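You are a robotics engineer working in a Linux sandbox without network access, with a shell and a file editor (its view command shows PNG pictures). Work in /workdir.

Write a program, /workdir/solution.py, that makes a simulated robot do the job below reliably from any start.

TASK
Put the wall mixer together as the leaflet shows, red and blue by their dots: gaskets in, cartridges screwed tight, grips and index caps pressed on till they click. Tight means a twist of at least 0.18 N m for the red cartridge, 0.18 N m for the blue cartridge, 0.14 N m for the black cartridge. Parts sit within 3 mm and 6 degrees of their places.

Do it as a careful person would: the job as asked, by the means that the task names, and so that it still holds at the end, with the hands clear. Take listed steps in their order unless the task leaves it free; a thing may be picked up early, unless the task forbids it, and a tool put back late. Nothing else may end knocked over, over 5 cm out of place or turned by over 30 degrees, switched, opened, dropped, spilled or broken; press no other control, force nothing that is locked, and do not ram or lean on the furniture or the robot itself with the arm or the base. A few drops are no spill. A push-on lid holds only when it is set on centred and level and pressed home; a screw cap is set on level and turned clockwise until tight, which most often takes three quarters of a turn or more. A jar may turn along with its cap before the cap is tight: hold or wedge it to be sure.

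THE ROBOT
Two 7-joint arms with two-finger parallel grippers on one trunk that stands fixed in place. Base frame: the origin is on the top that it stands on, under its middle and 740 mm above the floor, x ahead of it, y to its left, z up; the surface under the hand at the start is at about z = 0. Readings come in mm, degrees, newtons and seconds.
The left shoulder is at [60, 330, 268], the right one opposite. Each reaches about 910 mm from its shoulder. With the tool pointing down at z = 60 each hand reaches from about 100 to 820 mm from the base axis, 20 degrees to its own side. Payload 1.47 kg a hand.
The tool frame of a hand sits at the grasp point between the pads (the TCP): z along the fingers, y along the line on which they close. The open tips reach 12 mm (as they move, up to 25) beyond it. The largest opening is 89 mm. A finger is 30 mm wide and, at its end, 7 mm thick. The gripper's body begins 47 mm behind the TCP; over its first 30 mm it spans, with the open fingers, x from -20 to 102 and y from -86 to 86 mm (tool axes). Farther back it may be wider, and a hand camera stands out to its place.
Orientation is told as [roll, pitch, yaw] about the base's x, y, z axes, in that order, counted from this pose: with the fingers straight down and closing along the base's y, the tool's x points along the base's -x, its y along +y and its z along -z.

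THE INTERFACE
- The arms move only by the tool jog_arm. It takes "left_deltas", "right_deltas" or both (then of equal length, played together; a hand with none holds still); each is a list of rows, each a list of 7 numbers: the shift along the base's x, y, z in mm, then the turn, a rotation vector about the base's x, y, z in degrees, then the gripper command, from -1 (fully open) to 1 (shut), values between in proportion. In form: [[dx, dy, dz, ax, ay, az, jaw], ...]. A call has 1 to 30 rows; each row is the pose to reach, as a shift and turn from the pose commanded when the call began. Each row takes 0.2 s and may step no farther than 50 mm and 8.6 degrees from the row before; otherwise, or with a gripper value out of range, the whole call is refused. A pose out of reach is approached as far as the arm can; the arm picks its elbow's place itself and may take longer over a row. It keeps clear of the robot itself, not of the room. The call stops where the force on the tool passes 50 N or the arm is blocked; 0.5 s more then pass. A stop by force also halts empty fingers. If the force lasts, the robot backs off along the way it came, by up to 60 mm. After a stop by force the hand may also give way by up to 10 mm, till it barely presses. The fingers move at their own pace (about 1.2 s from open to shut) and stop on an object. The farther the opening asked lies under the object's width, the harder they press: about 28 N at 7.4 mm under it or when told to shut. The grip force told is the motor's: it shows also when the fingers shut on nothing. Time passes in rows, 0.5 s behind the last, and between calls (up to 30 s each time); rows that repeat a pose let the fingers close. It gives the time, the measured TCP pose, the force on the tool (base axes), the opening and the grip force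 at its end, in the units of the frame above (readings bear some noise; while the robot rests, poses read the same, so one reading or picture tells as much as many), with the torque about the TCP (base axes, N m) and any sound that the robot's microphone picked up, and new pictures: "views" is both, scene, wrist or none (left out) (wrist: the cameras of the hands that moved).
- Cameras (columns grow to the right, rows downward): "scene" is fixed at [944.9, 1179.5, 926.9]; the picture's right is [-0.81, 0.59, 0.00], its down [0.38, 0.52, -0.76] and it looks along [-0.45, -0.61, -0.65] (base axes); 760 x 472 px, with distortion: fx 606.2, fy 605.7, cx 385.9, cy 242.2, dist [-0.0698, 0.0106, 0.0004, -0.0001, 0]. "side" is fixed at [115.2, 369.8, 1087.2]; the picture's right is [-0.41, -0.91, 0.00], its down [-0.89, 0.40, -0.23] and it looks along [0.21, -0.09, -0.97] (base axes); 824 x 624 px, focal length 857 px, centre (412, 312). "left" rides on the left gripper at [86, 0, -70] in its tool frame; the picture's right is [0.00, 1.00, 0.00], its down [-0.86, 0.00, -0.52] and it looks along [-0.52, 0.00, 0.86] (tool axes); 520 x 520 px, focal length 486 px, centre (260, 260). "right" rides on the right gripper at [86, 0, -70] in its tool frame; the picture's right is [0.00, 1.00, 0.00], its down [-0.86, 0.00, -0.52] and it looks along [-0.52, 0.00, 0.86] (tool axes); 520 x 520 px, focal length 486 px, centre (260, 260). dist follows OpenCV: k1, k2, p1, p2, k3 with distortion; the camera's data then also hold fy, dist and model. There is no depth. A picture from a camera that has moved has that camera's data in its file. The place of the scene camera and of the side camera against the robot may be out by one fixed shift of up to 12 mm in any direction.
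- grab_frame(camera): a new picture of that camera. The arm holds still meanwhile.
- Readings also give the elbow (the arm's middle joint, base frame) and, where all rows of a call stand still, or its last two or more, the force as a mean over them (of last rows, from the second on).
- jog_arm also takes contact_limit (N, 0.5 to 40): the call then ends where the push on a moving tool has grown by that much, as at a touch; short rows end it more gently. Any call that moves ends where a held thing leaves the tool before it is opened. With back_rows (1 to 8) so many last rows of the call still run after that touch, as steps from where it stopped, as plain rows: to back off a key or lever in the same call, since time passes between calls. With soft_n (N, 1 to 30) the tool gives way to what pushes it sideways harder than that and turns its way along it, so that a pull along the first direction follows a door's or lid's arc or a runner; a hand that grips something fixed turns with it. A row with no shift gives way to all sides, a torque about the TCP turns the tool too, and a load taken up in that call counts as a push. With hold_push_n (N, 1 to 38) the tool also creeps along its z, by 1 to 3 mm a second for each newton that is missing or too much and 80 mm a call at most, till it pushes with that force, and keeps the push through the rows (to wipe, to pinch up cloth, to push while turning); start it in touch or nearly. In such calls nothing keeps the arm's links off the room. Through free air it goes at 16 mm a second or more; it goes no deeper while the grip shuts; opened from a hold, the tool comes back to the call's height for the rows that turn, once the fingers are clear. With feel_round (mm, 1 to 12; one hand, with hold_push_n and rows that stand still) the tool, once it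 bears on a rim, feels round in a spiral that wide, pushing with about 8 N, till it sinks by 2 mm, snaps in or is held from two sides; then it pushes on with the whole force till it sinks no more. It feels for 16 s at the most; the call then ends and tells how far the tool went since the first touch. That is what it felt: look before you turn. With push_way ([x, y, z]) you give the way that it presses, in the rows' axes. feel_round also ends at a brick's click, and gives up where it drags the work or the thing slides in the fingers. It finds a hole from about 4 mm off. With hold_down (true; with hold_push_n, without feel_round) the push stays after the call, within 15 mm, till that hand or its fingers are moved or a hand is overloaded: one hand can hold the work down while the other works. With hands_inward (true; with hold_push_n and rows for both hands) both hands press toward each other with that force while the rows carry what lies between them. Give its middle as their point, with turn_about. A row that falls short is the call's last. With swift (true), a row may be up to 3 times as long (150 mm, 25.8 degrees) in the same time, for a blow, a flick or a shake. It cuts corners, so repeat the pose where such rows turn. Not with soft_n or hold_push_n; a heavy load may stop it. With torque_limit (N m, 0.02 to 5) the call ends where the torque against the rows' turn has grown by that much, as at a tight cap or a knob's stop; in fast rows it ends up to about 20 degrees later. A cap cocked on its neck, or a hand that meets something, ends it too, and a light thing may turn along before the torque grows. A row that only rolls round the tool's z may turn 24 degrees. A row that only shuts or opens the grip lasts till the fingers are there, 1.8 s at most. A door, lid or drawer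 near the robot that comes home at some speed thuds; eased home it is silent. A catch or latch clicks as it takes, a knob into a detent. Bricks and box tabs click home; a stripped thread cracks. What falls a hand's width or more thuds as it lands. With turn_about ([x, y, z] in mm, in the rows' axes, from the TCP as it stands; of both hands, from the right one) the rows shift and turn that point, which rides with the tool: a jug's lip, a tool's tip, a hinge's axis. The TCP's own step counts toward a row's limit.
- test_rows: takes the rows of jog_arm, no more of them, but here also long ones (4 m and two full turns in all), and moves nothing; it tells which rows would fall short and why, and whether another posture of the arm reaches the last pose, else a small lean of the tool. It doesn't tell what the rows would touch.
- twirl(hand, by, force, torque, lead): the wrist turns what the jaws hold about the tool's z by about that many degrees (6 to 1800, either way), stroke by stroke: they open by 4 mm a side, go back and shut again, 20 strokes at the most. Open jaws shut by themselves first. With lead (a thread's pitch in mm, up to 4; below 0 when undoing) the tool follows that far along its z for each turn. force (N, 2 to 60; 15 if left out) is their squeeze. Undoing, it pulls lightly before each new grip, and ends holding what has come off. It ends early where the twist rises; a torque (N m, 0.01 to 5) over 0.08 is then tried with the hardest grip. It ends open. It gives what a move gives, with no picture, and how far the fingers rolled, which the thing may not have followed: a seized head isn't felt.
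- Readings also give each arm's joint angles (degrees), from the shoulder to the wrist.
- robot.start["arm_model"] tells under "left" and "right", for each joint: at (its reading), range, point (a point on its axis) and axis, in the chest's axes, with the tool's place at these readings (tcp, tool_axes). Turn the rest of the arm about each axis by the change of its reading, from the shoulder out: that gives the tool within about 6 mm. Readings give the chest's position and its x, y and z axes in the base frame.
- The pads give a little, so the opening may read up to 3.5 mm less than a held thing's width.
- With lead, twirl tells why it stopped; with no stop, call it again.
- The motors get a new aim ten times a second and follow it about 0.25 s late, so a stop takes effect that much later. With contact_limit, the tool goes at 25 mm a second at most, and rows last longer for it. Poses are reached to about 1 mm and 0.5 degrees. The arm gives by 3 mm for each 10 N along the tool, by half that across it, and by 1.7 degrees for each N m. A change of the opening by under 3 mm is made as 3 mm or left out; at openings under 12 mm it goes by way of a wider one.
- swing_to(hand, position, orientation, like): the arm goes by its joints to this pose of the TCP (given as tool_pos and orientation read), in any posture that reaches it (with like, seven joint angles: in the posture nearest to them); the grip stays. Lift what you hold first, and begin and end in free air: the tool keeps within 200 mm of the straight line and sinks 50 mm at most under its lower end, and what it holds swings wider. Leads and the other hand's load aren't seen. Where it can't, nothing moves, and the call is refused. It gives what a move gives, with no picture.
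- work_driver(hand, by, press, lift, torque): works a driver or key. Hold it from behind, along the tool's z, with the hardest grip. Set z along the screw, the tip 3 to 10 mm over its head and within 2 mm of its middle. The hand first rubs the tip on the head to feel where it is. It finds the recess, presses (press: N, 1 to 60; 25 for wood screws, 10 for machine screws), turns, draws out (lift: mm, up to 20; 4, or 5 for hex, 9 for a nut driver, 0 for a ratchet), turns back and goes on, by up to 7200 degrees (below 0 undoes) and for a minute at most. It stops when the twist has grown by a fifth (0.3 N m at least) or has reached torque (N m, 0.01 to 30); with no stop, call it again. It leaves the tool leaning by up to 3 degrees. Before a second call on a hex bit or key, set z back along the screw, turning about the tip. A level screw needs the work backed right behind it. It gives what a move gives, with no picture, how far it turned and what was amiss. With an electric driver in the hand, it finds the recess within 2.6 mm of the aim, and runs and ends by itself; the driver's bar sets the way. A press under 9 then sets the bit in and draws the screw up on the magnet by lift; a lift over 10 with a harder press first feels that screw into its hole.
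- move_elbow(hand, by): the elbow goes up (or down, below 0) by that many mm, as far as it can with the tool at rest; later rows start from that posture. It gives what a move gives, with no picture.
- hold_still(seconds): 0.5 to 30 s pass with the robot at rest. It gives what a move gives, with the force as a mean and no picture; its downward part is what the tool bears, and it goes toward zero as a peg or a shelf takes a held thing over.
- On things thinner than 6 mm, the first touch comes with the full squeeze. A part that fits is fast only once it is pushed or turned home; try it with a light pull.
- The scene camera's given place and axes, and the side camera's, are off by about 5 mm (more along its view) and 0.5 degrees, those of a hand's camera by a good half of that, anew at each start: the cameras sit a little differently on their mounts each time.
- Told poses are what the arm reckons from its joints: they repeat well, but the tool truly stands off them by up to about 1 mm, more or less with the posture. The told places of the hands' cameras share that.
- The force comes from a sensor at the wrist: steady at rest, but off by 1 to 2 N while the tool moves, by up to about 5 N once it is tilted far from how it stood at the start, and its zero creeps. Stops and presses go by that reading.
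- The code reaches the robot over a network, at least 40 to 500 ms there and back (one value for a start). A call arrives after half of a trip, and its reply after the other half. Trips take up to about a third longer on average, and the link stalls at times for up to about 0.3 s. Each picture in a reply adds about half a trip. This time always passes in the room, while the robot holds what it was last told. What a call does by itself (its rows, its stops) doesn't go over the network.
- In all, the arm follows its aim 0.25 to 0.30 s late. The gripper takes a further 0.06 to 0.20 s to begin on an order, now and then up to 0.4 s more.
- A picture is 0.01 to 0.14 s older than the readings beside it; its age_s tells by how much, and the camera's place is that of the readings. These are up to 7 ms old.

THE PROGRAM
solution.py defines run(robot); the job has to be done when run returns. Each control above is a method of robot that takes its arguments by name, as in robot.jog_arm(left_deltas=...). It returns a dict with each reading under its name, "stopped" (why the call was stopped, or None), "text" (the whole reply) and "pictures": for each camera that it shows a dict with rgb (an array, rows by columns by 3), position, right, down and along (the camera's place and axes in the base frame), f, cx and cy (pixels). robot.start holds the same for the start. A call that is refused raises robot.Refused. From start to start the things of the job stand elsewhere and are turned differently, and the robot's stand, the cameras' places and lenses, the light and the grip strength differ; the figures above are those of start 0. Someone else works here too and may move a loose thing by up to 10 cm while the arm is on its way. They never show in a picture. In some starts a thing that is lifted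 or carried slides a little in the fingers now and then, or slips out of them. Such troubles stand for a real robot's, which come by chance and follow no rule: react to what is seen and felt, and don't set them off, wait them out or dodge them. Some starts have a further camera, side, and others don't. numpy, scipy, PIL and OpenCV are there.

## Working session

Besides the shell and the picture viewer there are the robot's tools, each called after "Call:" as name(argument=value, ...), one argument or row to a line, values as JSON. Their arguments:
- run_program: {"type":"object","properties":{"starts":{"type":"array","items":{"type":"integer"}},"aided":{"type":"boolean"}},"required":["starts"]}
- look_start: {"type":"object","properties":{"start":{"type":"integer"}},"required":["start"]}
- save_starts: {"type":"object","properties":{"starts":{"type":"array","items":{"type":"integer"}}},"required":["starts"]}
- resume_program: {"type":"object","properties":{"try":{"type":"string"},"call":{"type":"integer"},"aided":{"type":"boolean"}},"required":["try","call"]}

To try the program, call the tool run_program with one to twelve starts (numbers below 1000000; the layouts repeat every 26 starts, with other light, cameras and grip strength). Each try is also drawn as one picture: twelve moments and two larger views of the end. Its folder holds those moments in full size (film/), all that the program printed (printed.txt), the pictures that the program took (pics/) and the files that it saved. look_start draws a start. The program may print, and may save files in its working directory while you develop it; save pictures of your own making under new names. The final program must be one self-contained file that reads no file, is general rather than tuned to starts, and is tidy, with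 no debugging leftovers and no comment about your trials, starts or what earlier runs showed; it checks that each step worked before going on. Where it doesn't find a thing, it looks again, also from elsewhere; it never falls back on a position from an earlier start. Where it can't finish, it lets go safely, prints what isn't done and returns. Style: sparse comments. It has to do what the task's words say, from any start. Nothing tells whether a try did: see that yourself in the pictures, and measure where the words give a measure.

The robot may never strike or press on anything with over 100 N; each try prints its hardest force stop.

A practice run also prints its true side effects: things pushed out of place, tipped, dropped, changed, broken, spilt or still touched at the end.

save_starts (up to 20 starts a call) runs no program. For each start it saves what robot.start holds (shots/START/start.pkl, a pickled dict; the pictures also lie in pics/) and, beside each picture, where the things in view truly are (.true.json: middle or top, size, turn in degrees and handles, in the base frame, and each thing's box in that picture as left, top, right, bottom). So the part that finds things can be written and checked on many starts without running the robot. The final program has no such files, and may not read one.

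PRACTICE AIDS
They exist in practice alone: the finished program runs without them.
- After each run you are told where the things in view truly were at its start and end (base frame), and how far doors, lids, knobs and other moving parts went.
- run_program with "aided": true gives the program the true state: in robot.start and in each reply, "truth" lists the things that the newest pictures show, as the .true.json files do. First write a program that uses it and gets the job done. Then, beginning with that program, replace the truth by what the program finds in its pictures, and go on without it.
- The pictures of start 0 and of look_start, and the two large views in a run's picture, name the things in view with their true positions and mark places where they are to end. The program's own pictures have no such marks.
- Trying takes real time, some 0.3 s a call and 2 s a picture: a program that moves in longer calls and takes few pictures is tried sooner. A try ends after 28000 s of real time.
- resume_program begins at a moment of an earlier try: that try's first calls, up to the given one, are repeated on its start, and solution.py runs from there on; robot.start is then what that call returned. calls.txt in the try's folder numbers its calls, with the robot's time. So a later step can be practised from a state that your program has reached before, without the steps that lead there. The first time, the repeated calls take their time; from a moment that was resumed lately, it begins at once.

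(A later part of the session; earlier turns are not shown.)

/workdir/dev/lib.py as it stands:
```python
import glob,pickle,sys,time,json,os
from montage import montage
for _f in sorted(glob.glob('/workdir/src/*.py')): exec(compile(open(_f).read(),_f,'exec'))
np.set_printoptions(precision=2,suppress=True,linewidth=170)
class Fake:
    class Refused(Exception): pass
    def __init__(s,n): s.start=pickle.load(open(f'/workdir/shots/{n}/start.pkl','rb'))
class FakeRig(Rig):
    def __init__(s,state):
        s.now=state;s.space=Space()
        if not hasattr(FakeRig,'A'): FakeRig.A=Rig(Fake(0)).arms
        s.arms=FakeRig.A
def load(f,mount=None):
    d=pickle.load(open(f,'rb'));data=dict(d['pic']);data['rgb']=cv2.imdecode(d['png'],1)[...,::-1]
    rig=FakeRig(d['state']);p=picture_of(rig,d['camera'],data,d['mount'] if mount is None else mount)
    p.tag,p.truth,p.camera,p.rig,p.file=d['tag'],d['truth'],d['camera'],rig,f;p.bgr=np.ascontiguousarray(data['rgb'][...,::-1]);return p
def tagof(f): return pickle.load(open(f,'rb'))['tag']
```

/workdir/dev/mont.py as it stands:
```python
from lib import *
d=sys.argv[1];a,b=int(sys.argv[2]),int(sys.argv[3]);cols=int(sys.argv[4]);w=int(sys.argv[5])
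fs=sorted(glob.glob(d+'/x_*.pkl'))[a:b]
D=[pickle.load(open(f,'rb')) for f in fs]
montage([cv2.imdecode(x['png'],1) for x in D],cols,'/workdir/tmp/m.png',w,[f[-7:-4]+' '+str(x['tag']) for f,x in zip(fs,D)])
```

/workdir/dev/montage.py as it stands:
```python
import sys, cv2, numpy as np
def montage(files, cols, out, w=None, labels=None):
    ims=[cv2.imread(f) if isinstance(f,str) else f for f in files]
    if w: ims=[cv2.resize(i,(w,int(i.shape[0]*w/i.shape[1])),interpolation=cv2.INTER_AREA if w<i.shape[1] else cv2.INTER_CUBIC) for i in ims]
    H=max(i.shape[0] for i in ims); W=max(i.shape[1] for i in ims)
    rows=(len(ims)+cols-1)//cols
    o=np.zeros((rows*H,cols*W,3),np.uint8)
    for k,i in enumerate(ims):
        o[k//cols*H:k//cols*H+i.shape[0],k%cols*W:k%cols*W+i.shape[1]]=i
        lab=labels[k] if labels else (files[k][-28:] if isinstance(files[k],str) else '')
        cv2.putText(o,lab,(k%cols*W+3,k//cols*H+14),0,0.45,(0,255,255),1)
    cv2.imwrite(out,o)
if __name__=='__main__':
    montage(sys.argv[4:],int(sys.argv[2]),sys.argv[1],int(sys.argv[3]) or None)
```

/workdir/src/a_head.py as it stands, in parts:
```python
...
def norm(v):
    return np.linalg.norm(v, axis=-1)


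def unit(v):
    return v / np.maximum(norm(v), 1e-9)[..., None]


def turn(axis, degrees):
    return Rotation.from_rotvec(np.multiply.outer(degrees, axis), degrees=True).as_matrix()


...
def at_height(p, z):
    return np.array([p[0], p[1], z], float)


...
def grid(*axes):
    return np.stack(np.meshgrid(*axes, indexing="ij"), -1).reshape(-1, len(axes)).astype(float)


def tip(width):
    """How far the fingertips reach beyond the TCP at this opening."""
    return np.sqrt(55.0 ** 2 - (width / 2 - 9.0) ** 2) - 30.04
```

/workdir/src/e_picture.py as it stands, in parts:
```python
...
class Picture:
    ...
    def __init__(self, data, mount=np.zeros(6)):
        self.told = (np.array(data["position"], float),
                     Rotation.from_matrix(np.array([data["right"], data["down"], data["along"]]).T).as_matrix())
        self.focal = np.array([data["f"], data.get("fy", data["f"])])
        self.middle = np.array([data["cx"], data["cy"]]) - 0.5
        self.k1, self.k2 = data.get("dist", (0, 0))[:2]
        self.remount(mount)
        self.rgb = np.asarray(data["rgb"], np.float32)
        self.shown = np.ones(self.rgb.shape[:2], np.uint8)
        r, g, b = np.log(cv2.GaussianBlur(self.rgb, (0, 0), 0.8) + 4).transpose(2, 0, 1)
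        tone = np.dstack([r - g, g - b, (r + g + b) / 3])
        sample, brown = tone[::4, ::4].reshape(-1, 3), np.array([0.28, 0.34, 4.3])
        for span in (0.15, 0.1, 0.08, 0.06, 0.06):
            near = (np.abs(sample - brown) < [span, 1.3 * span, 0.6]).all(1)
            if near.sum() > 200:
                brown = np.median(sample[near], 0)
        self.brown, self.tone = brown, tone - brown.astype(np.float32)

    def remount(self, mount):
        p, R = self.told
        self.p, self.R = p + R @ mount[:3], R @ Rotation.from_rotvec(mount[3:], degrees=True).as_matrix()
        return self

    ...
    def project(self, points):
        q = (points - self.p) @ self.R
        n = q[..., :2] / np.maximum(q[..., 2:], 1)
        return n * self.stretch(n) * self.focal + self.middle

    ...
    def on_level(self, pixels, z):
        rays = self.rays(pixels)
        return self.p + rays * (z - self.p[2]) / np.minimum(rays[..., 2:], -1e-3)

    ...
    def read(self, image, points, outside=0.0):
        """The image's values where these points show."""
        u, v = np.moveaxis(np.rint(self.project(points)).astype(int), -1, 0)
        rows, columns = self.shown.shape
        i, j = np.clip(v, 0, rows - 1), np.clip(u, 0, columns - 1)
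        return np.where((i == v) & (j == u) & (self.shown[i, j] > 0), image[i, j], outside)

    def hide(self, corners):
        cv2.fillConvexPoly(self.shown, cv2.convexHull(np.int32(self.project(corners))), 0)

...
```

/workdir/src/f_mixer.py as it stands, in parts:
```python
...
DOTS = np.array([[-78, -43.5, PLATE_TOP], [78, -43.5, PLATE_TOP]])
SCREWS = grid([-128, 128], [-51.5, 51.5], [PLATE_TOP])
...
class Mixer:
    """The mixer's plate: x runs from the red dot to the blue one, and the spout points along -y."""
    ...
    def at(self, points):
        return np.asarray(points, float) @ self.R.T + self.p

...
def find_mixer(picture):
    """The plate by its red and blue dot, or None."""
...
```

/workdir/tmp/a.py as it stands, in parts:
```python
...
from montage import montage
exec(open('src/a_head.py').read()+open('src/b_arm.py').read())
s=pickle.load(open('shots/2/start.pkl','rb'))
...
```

View /workdir/tmp/m.png

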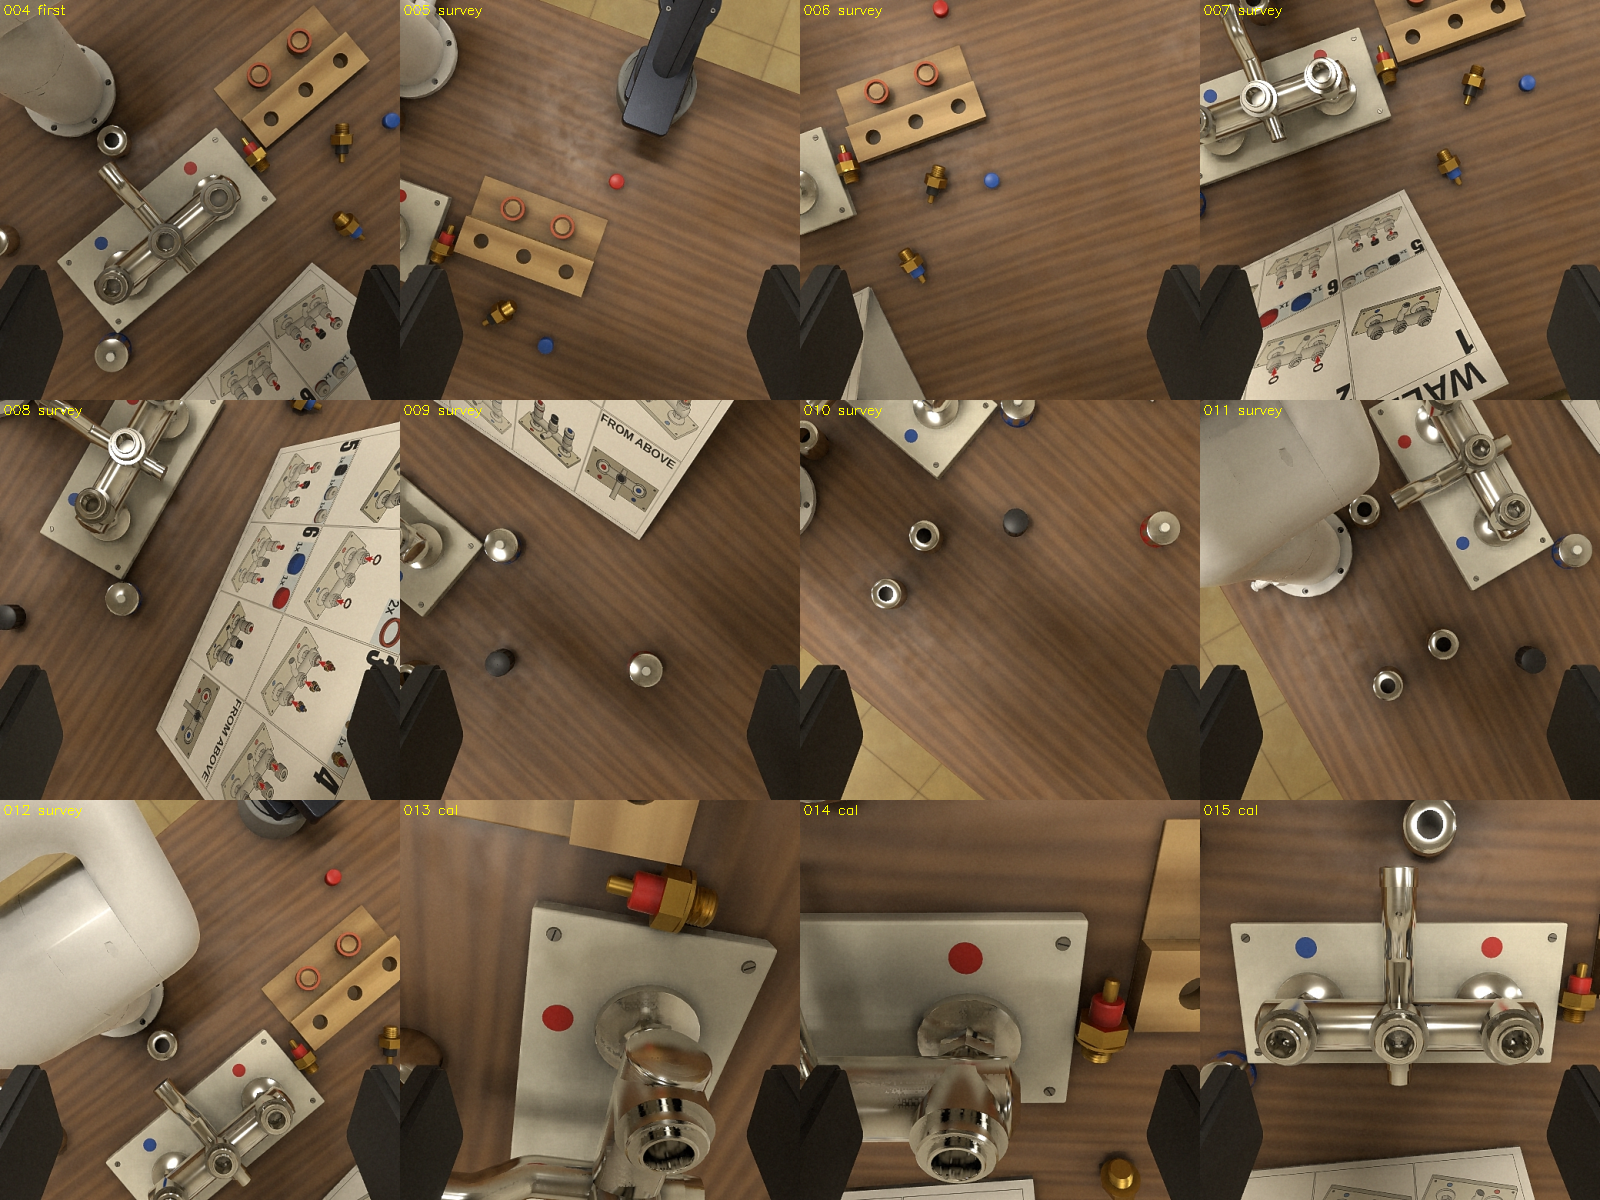

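```bash
cd /workdir && ./py dev/mont.py runs/020_start27 19 39 5 330
```

```text
(no output)
```

View /workdir/tmp/m.png

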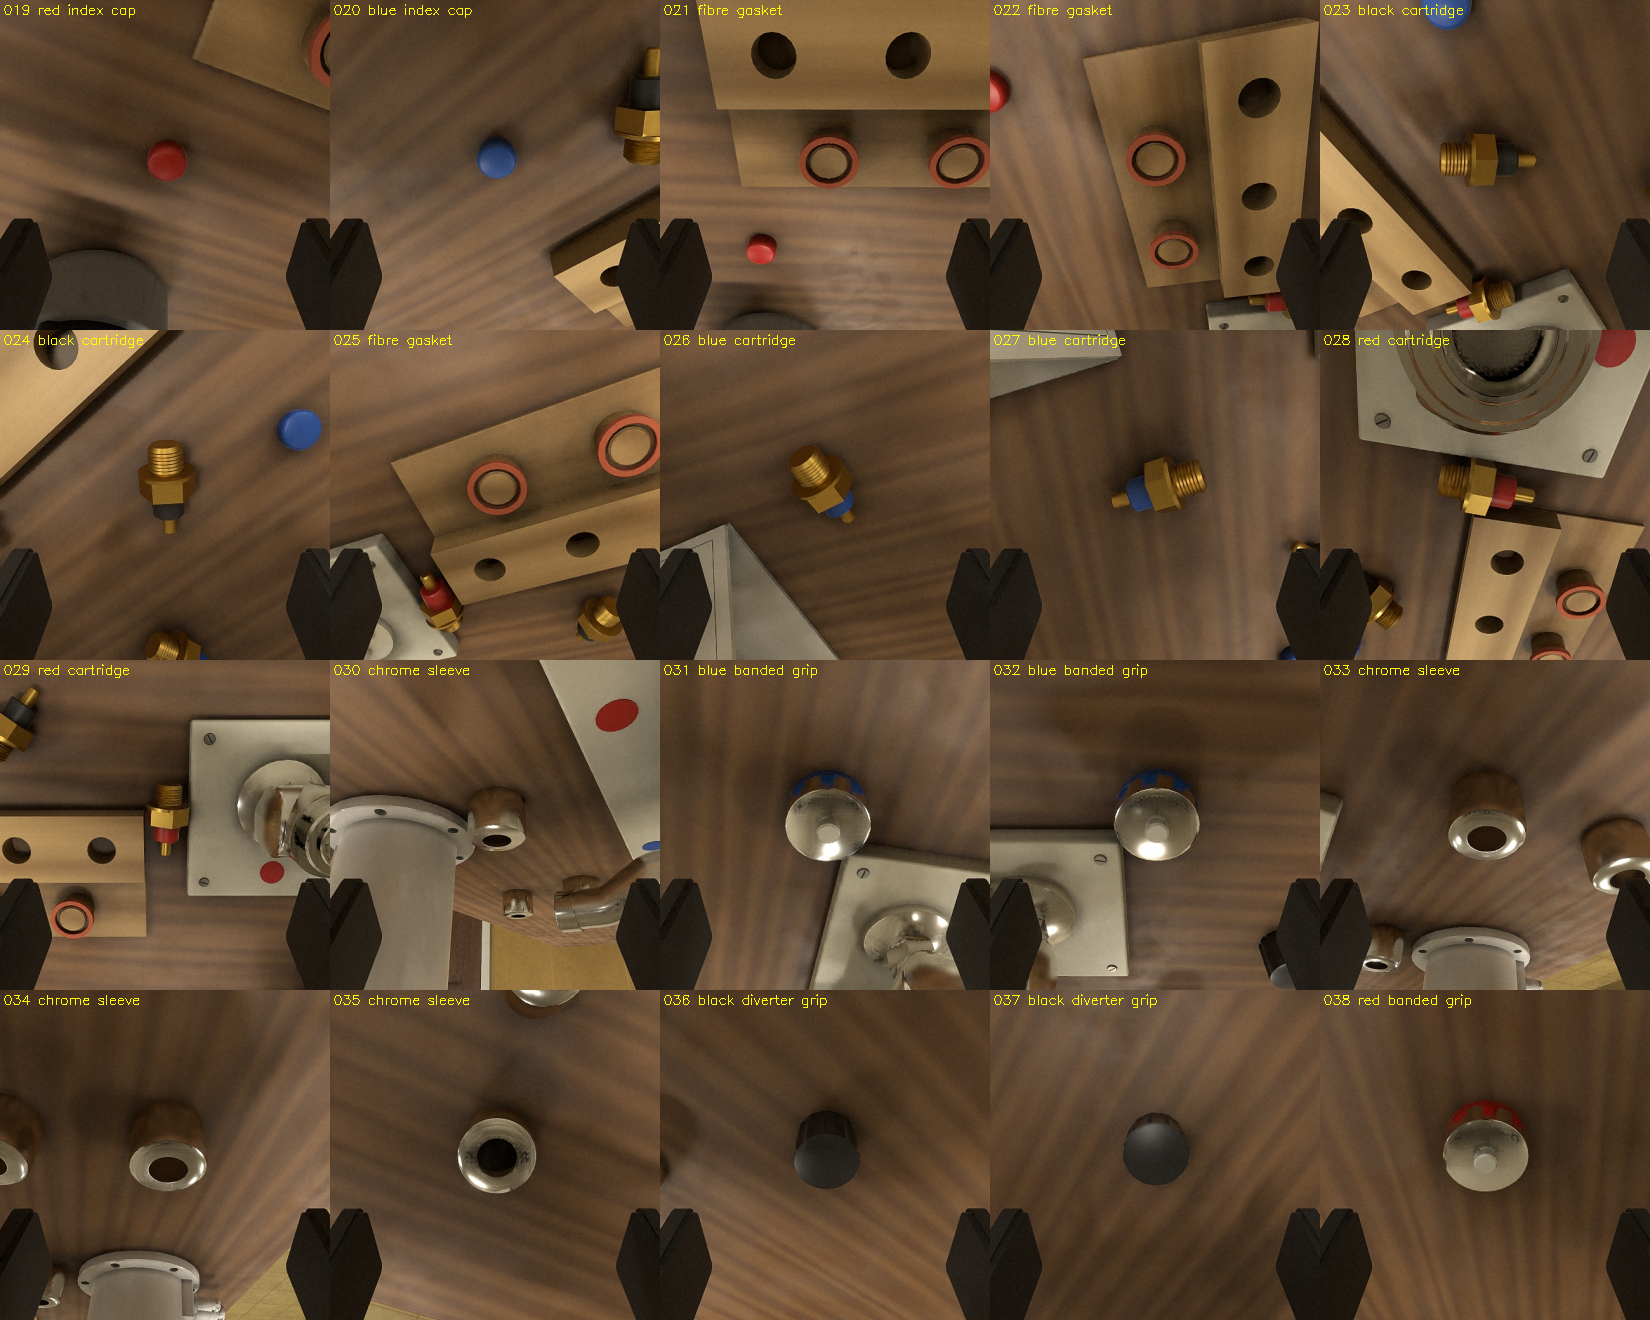

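```bash
cd /workdir && cat > tmp/m2.py <<'EOF'
from lib import *
fs=['runs/018_start26/x_004.pkl']+sorted(glob.glob('runs/020_start*/x_004.pkl'))
fs+=['runs/020_start31/x_005.pkl','runs/020_start31/x_006.pkl']
D=[pickle.load(open(f,'rb')) for f in fs]
montage([cv2.imdecode(x['png'],1) for x in D],5,'/workdir/tmp/m.png',340,[f[9:22] for f in fs])
EOF
./py tmp/m2.py
```

```text
(no output)
```

View /workdir/tmp/m.png

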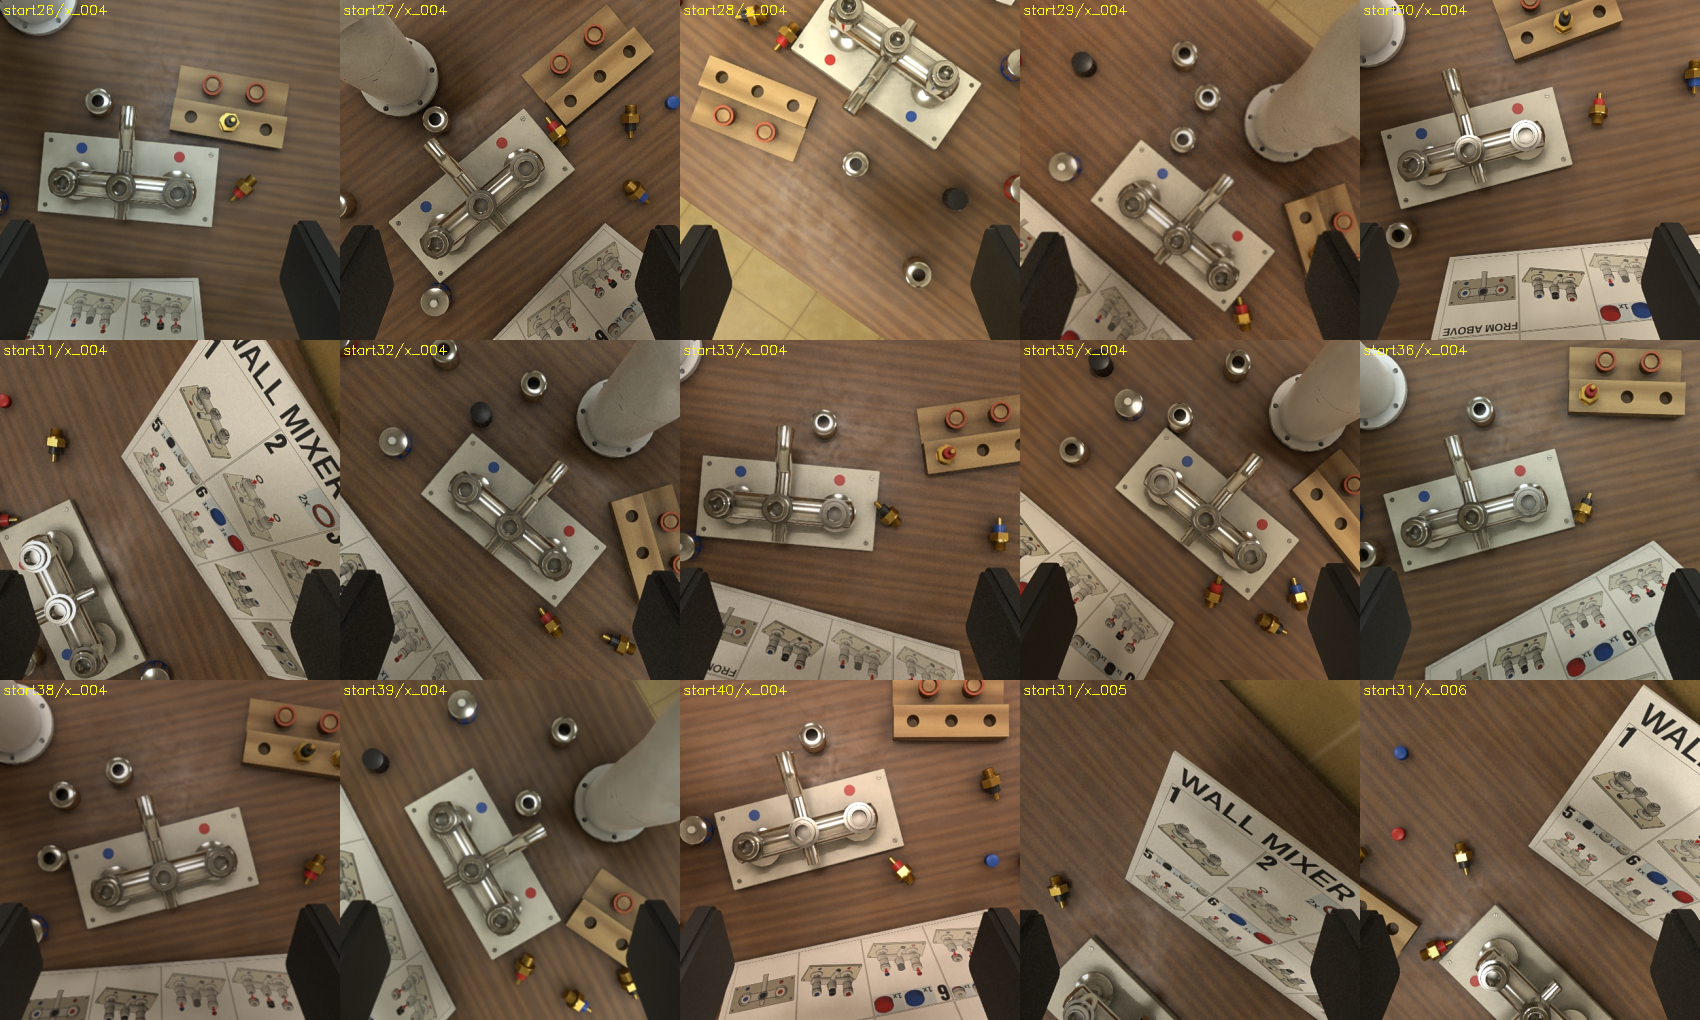

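```bash
cd /workdir && python3 - <<'EOF'
import re
s=open('src/e_picture.py').read()
s=s.replace('''    def hide(self, corners):''','''    def edges(self, points, outward, reach, weigh=None):
        """Searches across an outline for the strongest edge; gives pixels, picture normals and strengths."""
        pixels = self.project(points)
        normals = unit(self.project(points + 0.2 * outward[0]) - pixels) @ [[0, 1], [-1, 0]]
        normals *= np.sign(((self.project(points + 0.2 * outward[1]) - pixels) * normals).sum(1, keepdims=True))
        steps = np.arange(-reach - 1.5, reach + 1.51, 0.5)
        line = np.float32(pixels[:, None] + steps[:, None] * normals[:, None])
        rgb = cv2.remap(self.rgb, line, None, cv2.INTER_LINEAR, borderMode=cv2.BORDER_REPLICATE)
        slope = norm(rgb[:, 4:] - rgb[:, :-4])
        merit = np.sqrt(slope) * (1 - 0.5 * (steps[2:-2] / reach) ** 2) * (weigh(line) if weigh else 1)
        peak = (slope[:, 1:-1] >= slope[:, 2:]) & (slope[:, 1:-1] >= slope[:, :-2])
        i, j = np.arange(len(points)), np.argmax(merit[:, 1:-1] * peak, 1)
        a, b, c = slope[i, j], slope[i, j + 1], slope[i, j + 2]
        shift = steps[j + 3] + 0.25 * np.clip((a - c) / np.minimum(a - 2 * b + c, -1e-6), -1, 1)
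        strength = b / (norm(rgb[i, j + 3]) + 25) * peak[i, j] * self.read(self.shown, points)
        return pixels + shift[:, None] * normals, normals, strength

    def hide(self, corners):''')
s=s.replace('''        self.rgb = np.asarray(data["rgb"], np.float32)
''','''        self.rgb = cv2.GaussianBlur(np.asarray(data["rgb"], np.float32), (0, 0), 0.8)
''').replace("np.log(cv2.GaussianBlur(self.rgb, (0, 0), 0.8) + 4)","np.log(self.rgb + 4)")
open('src/e_picture.py','w').write(s)
s=open('src/a_head.py').read()
s=s.replace('''def tip(width):''','''def ring(count):
    return turn(Z, np.arange(count) * 360 / count) @ X


def tip(width):''')
open('src/a_head.py','w').write(s)
EOF
cat >> src/f_mixer.py <<'EOF'


def find_mark(picture, guess, radius, reach):
    """The pixel of a dot or screw on the plate near the guessed place, or None."""
    spokes, light = ring(24), picture.tone[..., 2]
    places = guess + grid(*[np.arange(-reach, reach + 0.1, 0.7)] * 2, [0])
    step = (picture.read(light, places[:, None] + (radius + 1.6) * spokes, -9)
            - picture.read(light, places[:, None] + (radius - 1.2) * spokes, 9))
    score = np.percentile(step, 15, axis=1) + 0.2 * step.mean(1)
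    if score.max() < 0.15:
        return None
    place = places[np.argmax(score)]
    for _ in range(3):
        pixels, _, strength = picture.edges(place + radius * spokes, (np.cross(Z, spokes), spokes), 2.5)
        off = ((picture.on_level(pixels, guess[2]) - place) * spokes).sum(1) - radius
        terms = np.c_[spokes[:, :2], np.ones(len(spokes))]
        fit = least_squares(lambda x: (terms @ x - off) * (strength > 0), np.zeros(3), loss="cauchy", f_scale=0.15)
        place = place + at_height(fit.x, 0)
    good = np.mean((np.abs(fit.fun) < 0.35) & (strength > 0)) > 0.8 and abs(fit.x[2]) < 0.6
    return picture.project(place) if good else None


def calibrate(pictures, mixer, free=1):
    """Refines the hand camera's mount, and the mixer's place if free, on the dots and screws."""
    marks = [(point, 8.9) for point in DOTS] + [(point, 3.9) for point in SCREWS]
    start, x = np.r_[mixer.p[:2], mixer.yaw], np.zeros(9)
    for reach in (8, 2.1):
        mixer = Mixer(*(start + free * x[6:]))
        seen = [(picture, point, find_mark(picture.remount(x[:6]), mixer.at(point), radius, reach))
                for picture in pictures for point, radius in marks]
        seen = [s for s in seen if s[2] is not None]

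        def misses(x):
            moved = Mixer(*(start + free * x[6:]))
            errors = [picture.remount(x[:6]).project(moved.at(point)) - pixel for picture, point, pixel in seen]
            return np.r_[np.ravel(errors) / 0.4, x / [3, 3, 4, 0.5, 0.5, 0.5, 50, 50, 20]]

        fit = least_squares(misses, x, loss="soft_l1")
        x = fit.x
    return x[:6], Mixer(*(start + free * x[6:])), len(seen), fit
EOF
cat > dev/cal.py <<'EOF'
from lib import *
out={}
for d in ['runs/018_start26']+sorted(glob.glob('runs/020_start*')):
    fs=sorted(glob.glob(d+'/x_*.pkl'));tags=[tagof(f) for f in fs]
    if 'cal' not in tags: continue
    first=[f for f,t in zip(fs,tags) if t=='first'][-1]
    m=find_mixer(load(first));pics=[load(f) for f,t in zip(fs,tags) if t=='cal']
    t=time.time();mount,m2,n,fit=calibrate(pics,m)
    J=fit.jac;sd=np.sqrt(np.diag(np.linalg.inv(J.T@J)))
    print(d[-2:],len(pics),n,'rms %.2f max %.2f'%(np.sqrt(np.mean(fit.fun[:-9]**2))*0.4,np.abs(fit.fun[:-9]).max()*.4),mount,m2.p-m.p,'sd',sd,'%.1fs'%(time.time()-t))
    out[d]=(mount,(*m2.p[:2],m2.yaw),pics[0].camera)
pickle.dump(out,open('tmp/cal.pkl','wb'))
EOF
./py dev/cal.py
```

```text
26 6 17 rms 0.41 max 1.11 [ 2.22  3.77 -0.81  0.09 -0.03 -0.41] [ 3.98 -0.18  0.  ] sd [0.31 0.33 0.21 0.08 0.06 0.09 0.08 0.07 0.07] 0.4s
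27 6 20 rms 0.17 max 0.45 [-2.41  1.33  3.28 -0.11  0.09  0.  ] [ 1.33 -2.49  0.  ] sd [0.23 0.2  0.17 0.05 0.05 0.06 0.06 0.06 0.05] 0.4s
28 6 18 rms 0.33 max 0.76 [-1.23  0.27  2.36 -0.04 -0.08 -0.06] [3.12 0.05 0.  ] sd [0.27 0.31 0.19 0.08 0.05 0.07 0.07 0.08 0.05] 0.3s
29 6 19 rms 0.28 max 0.59 [-1.01 -1.85 -3.91  0.07  0.07  0.07] [-0.84 -1.51  0.  ] sd [0.27 0.27 0.19 0.07 0.05 0.07 0.07 0.08 0.05] 0.4s
30 3 10 rms 0.09 max 0.24 [ 3.45  3.3   5.08  0.04  0.16 -0.02] [7.36 0.29 0.  ] sd [0.3  0.59 0.22 0.16 0.07 0.19 0.29 0.18 0.2 ] 0.2s
32 6 19 rms 0.20 max 0.50 [-1.71 -1.09  1.15 -0.12 -0.12 -0.23] [ 1.79 -2.76  0.  ] sd [0.24 0.23 0.18 0.06 0.05 0.06 0.06 0.06 0.05] 0.4s
33 6 18 rms 0.37 max 0.88 [ 2.11  1.67  5.81  0.05  0.18 -0.14] [5.08 2.68 0.  ] sd [0.33 0.27 0.2  0.07 0.07 0.07 0.08 0.07 0.06] 0.4s
35 6 20 rms 0.16 max 0.43 [-0.87  1.31 -2.58  0.13 -0.25  0.06] [ 1.99 -2.49  0.  ] sd [0.24 0.21 0.17 0.05 0.05 0.06 0.06 0.06 0.05] 0.4s
36 3 10 rms 0.09 max 0.15 [-1.35  2.05  5.63 -0.09  0.11 -0.47] [ 1.78 -4.06  0.  ] sd [0.3  0.62 0.23 0.17 0.07 0.2  0.32 0.2  0.21] 0.2s
38 6 19 rms 0.38 max 0.95 [ 0.98  3.46  4.97  0.11  0.38 -0.14] [5.99 0.43 0.  ] sd [0.29 0.27 0.25 0.06 0.07 0.07 0.08 0.07 0.05] 0.4s
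39 6 20 rms 0.28 max 0.67 [-0.34  2.47 -0.42  0.05  0.14 -0.02] [0.08 1.55 0.  ] sd [0.26 0.24 0.19 0.05 0.05 0.07 0.07 0.07 0.06] 0.4s
40 6 18 rms 0.46 max 1.14 [-0.97  0.53  0.78 -0.34  0.09 -0.38] [ 0.89 -2.98  0.  ] sd [0.32 0.3  0.21 0.07 0.06 0.08 0.07 0.07 0.07] 0.4s
```

```bash
cd /workdir && cat >> dev/lib.py <<'EOF'
def dataset(tags=None,dirs=None):
    C=pickle.load(open('/workdir/tmp/cal.pkl','rb'))
    for d,(mount,m,cam) in C.items():
        if dirs and not any(d.endswith(str(x)) for x in dirs): continue
        for f in sorted(glob.glob('/workdir/'+d+'/x_*.pkl'))[4:]:
            t=tagof(f)
            if tags is None or tags(t):
                p=load(f,mount);p.mixer=Mixer(*m);p.name=d[-2:]+'/'+f[-6:-4];yield p
EOF
cat > tmp/stats.py <<'EOF'
from lib import *
S=collections.defaultdict(list)
def add(k,p,pts):
    pts=np.array(pts);v=np.stack([p.read(p.tone[...,i],pts,np.nan) for i in range(3)],-1);v=v[~np.isnan(v[:,0])]
    if len(v): S[k].append(v)
B=[]
for p in dataset(lambda t:t!='cal'):
    far='F' if p.tag in('first','survey') else 'N'
    B.append((p.name,p.brown))
    for t in p.truth:
        c=np.array(t['centre']);n=t['name'];f=at_height(c,0)
        if far=='N' and (n!=p.tag or norm(p.project(c)-260)>30): continue
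        to=unit(at_height(p.p-c,0));arc=turn(Z,np.arange(-50,51,10))@to;obl=unit(p.p-c)[2]<0.93
        if 'cap' in n: add(n+far,p,np.vstack([f+10*Z+r*ring(8) for r in(2,5,7)]))
        if 'sleeve' in n: add('sleeve top'+far,p,np.vstack([f+30*Z+r*ring(16) for r in(13,16.5)]));add('sleeve hole'+far,p,np.vstack([f+31*Z+r*ring(8) for r in(2,6)]))
        if 'sleeve' in n and obl: add('sleeve side'+far,p,f+14*Z+20.5*arc)
        if 'banded' in n: add('grip top'+far,p,np.vstack([f+24*Z+r*ring(16) for r in(3,12,18)]))
        if 'banded' in n and obl: add(n+far,p,f+3*Z+22.5*arc)
        if 'diverter' in n: add(n+far,p,np.vstack([f+27*Z+r*ring(16) for r in(3,8,13)]))
        if 'diverter' in n and obl: add('div side'+far,p,f+13*Z+17*arc)
        if 'gasket' in n: add(n+far,p,f+22*Z+14.2*ring(16));add('peg'+far,p,f+22*Z+5*ring(16))
        if 'cap' in n or 'diverter' in n: add('table'+far,p,f+38*ring(16))
        if n.endswith('cartridge'):
            a=turn(Z,t['yaw'])@turn(Y,t['tilt'])@Z;foot=c-26*a
            if t['tilt']>45:
                up=turn(a,np.arange(-40,41,20))@unit((p.p-c)-a*((p.p-c)@a))
                add('thread'+far,p,np.vstack([foot+h*a+9*up for h in(4,7,10)]));add('hex'+far,p,np.vstack([foot+h*a+13*up for h in(20,24)]));add(n+far,p,np.vstack([foot+h*a+8.8*up for h in(34,37)]))
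        if 'elbow' in n: pass
    if far=='F':
        m=p.mixer
        add('plate',p,m.at(grid([-115,-50,50,115],[-56,-45],[15])));add('red dot',p,m.at(DOTS[0]+4*ring(6)));add('blue dot',p,m.at(DOTS[1]+4*ring(6)))
for k in sorted(S):
    v=np.vstack(S[k]);q=np.percentile(v,[5,25,50,75,95],axis=0)
    print('%-22s %4d u %s v %s l %s'%(k,len(S[k]),q[:,0],q[:,1],q[:,2]))
b=np.array([x[1] for x in B]);nm=np.array([x[0][:2] for x in B])
for s in np.unique(nm): print(s,np.percentile(b[nm==s],[0,50,100],axis=0).T.round(2).tolist())
pickle.dump(dict(S),open('tmp/stats.pkl','wb'))
EOF
./py tmp/stats.py
```

```text
black cartridgeF         39 u [-0.23 -0.2  -0.17 -0.11  0.06] v [-0.25 -0.21 -0.16 -0.06  0.69] l [-1.01 -0.82 -0.57 -0.25  0.25]
black cartridgeN         14 u [-0.26 -0.22 -0.2  -0.15  0.05] v [-0.32 -0.26 -0.23 -0.14  0.76] l [-0.96 -0.66 -0.51 -0.26  0.22]
black diverter gripF     47 u [-0.26 -0.23 -0.22 -0.2  -0.17] v [-0.29 -0.25 -0.22 -0.2  -0.15] l [-0.77 -0.54 -0.37 -0.11  0.25]
black diverter gripN     19 u [-0.25 -0.23 -0.21 -0.19 -0.16] v [-0.29 -0.24 -0.21 -0.18 -0.12] l [-0.9  -0.67 -0.54 -0.41 -0.08]
blue banded gripF        36 u [-0.52 -0.31 -0.18 -0.12 -0.03] v [-0.83 -0.7  -0.55 -0.39 -0.25] l [-1.02 -0.79 -0.57 -0.37 -0.15]
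blue banded gripN         9 u [-0.67 -0.46 -0.37 -0.23 -0.11] v [-0.97 -0.91 -0.73 -0.63 -0.45] l [-1.14 -0.89 -0.71 -0.56 -0.29]
blue cartridgeF          39 u [-0.75 -0.67 -0.6  -0.52 -0.39] v [-0.9  -0.85 -0.81 -0.76 -0.67] l [-0.56 -0.28 -0.11  0.07  0.27]
blue cartridgeN          18 u [-0.81 -0.73 -0.64 -0.56 -0.41] v [-0.95 -0.9  -0.84 -0.78 -0.66] l [-0.45 -0.15 -0.01  0.13  0.31]
blue dot                 70 u [-0.66 -0.62 -0.57 -0.5  -0.28] v [-0.86 -0.82 -0.79 -0.74 -0.33] l [-0.41 -0.1   0.02  0.2   1.01]
blue index capF          32 u [-0.74 -0.68 -0.63 -0.56 -0.45] v [-0.89 -0.85 -0.82 -0.77 -0.68] l [-0.22 -0.05  0.1   0.22  0.39]
blue index capN          10 u [-0.84 -0.76 -0.68 -0.58 -0.48] v [-0.99 -0.94 -0.85 -0.78 -0.69] l [-0.14 -0.    0.05  0.15  0.37]
div sideF                21 u [-0.07 -0.01  0.02  0.06  0.13] v [-0.12 -0.05  0.03  0.12  0.22] l [-1.8  -1.48 -1.32 -1.19 -0.95]
div sideN                10 u [-0.08 -0.04 -0.    0.07  0.15] v [-0.14 -0.08 -0.02  0.05  0.17] l [-1.77 -1.43 -1.25 -1.11 -0.95]
fibre gasketF            81 u [0.19 0.28 0.31 0.33 0.36] v [0.01 0.03 0.05 0.07 0.12] l [-0.22  0.    0.1   0.18  0.28]
fibre gasketN            30 u [0.33 0.39 0.41 0.42 0.45] v [-0.03  0.03  0.07  0.12  0.15] l [-0.31 -0.18 -0.07  0.07  0.19]
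grip topF                91 u [-0.26 -0.23 -0.19 -0.17 -0.14] v [-0.27 -0.2  -0.14 -0.09 -0.04] l [0.05 0.27 0.5  0.83 1.12]
grip topN                35 u [-0.25 -0.22 -0.2  -0.17 -0.13] v [-0.25 -0.19 -0.14 -0.08  0.01] l [-0.17  0.25  0.59  0.81  1.07]
hexF                    132 u [-0.18 -0.01  0.03  0.12  0.6 ] v [-0.1   0.47  0.58  0.73  1.08] l [-0.92 -0.51 -0.1   0.21  0.68]
hexN                     50 u [-0.05  0.    0.03  0.13  0.33] v [-0.1   0.54  0.64  0.81  1.07] l [-0.95 -0.51 -0.14  0.1   0.51]
pegF                     79 u [-0.07 -0.05 -0.03 -0.01  0.01] v [0.02 0.05 0.08 0.11 0.14] l [0.   0.21 0.3  0.38 0.46]
pegN                     30 u [-0.04 -0.02 -0.    0.01  0.03] v [0.01 0.08 0.12 0.15 0.2 ] l [-0.18 -0.06  0.07  0.18  0.36]
plate                   102 u [-0.24 -0.22 -0.21 -0.2  -0.19] v [-0.2  -0.17 -0.15 -0.14 -0.11] l [0.41 0.62 0.72 0.84 0.97]
red banded gripF         21 u [0.09 0.32 0.59 0.83 1.1 ] v [-0.04  0.01  0.06  0.18  0.33] l [-1.41 -0.93 -0.59 -0.39 -0.15]
red banded gripN         12 u [0.55 0.86 1.07 1.19 1.3 ] v [-0.02  0.08  0.17  0.24  0.36] l [-1.49 -1.29 -1.05 -0.81 -0.54]
red cartridgeF           51 u [-0.    0.38  0.76  0.92  1.05] v [-0.18 -0.1  -0.03  0.17  0.65] l [-0.74 -0.45 -0.24 -0.02  0.26]
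red cartridgeN           18 u [-0.04  0.24  0.79  0.96  1.08] v [-0.21 -0.12 -0.01  0.38  1.05] l [-1.08 -0.57 -0.28 -0.09  0.41]
red dot                  63 u [-0.19  0.53  0.76  0.85  0.95] v [-0.24 -0.19 -0.16 -0.13 -0.09] l [-0.39 -0.19  0.02  0.14  0.87]
red index capF           27 u [0.44 0.68 0.79 0.88 0.97] v [-0.23 -0.19 -0.16 -0.13 -0.08] l [-0.27 -0.1   0.01  0.13  0.36]
red index capN           10 u [0.54 0.82 0.97 1.05 1.12] v [-0.22 -0.16 -0.11 -0.07 -0.01] l [-0.38 -0.24 -0.15 -0.03  0.23]
sleeve holeF            133 u [-0.23 -0.18 -0.13 -0.06  0.11] v [-0.23 -0.17 -0.12 -0.03  0.21] l [-1.98 -1.32 -0.9  -0.55 -0.16]
sleeve holeN             40 u [-0.17 -0.06  0.14  0.2   0.28] v [-0.2  -0.03  0.29  0.43  0.58] l [-1.98 -1.51 -1.13 -0.86 -0.39]
sleeve sideF             68 u [0.01 0.06 0.08 0.11 0.16] v [0.04 0.12 0.17 0.24 0.38] l [-1.08 -0.68 -0.46 -0.33 -0.16]
sleeve sideN             30 u [0.05 0.08 0.11 0.14 0.2 ] v [0.12 0.19 0.26 0.36 0.47] l [-1.02 -0.71 -0.5  -0.36 -0.19]
sleeve topF             144 u [-0.27 -0.21 -0.18 -0.16 -0.14] v [-0.29 -0.18 -0.11 -0.08 -0.03] l [0.   0.21 0.39 0.63 1.12]
sleeve topN              40 u [-0.24 -0.2  -0.18 -0.16 -0.13] v [-0.25 -0.17 -0.13 -0.08 -0.01] l [-0.1   0.22  0.48  0.71  1.1 ]
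tableF                  133 u [-0.07 -0.02 -0.    0.01  0.04] v [-0.12 -0.04 -0.01  0.02  0.08] l [-0.39 -0.09  0.02  0.11  0.27]
tableN                   39 u [-0.05 -0.02 -0.    0.02  0.05] v [-0.1  -0.04 -0.    0.04  0.12] l [-0.43 -0.17 -0.05  0.07  0.27]
threadF                 127 u [-0.2   0.04  0.1   0.15  0.22] v [-0.13  0.58  0.78  0.96  1.26] l [-1.01 -0.68 -0.42 -0.13  0.51]
threadN                  50 u [-0.18  0.03  0.1   0.16  0.27] v [-0.11  0.57  0.82  1.08  1.44] l [-1.05 -0.58 -0.28  0.03  0.67]
26 [[0.16, 0.18, 0.22], [0.2, 0.26, 0.35], [3.99, 4.23, 4.56]]
27 [[0.26, 0.28, 0.32], [0.29, 0.34, 0.45], [3.98, 4.28, 4.6]]
28 [[0.23, 0.27, 0.29], [0.28, 0.35, 0.41], [4.31, 4.55, 4.82]]
29 [[0.3, 0.34, 0.37], [0.33, 0.38, 0.45], [3.95, 4.29, 4.61]]
30 [[0.27, 0.28, 0.3], [0.29, 0.32, 0.37], [4.17, 4.34, 4.6]]
32 [[0.21, 0.25, 0.28], [0.24, 0.31, 0.37], [3.87, 4.14, 4.3]]
33 [[0.25, 0.29, 0.32], [0.26, 0.31, 0.45], [3.89, 4.24, 4.53]]
35 [[0.27, 0.31, 0.34], [0.28, 0.37, 0.44], [3.73, 4.19, 4.38]]
36 [[0.19, 0.21, 0.23], [0.24, 0.27, 0.33], [4.02, 4.44, 4.59]]
38 [[0.26, 0.29, 0.34], [0.26, 0.31, 0.42], [3.74, 4.1, 4.34]]
39 [[0.21, 0.24, 0.26], [0.27, 0.34, 0.43], [3.68, 4.13, 4.47]]
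40 [[0.3, 0.34, 0.37], [0.27, 0.32, 0.41], [4.02, 4.4, 4.68]]
```

```bash
cd /workdir && cat > tmp/zoom.py <<'EOF'
from lib import *
want=sys.argv[1].split(',');N=int(sys.argv[2]);ims=collections.defaultdict(list)
for p in dataset(lambda t:any(w in t for w in want)):
    k=[w for w in want if w in p.tag][0]
    ims[k].append((p.bgr[170:350,170:350],p.name+' %.0f'%np.degrees(np.arccos(-p.R[2,2]))))
L=[]
for k in want:
    v=sorted(ims[k],key=lambda x:int(x[1].split()[-1]));L+=[v[int(i)] for i in np.linspace(0,len(v)-1,N)]
montage([np.uint8(np.clip(x[0]*1.5,0,255)) for x in L],N,'tmp/m.png',1620//N,[x[1] for x in L])
EOF
./py tmp/zoom.py cap,sleeve,banded,diverter 6
```

```text
(no output)
```

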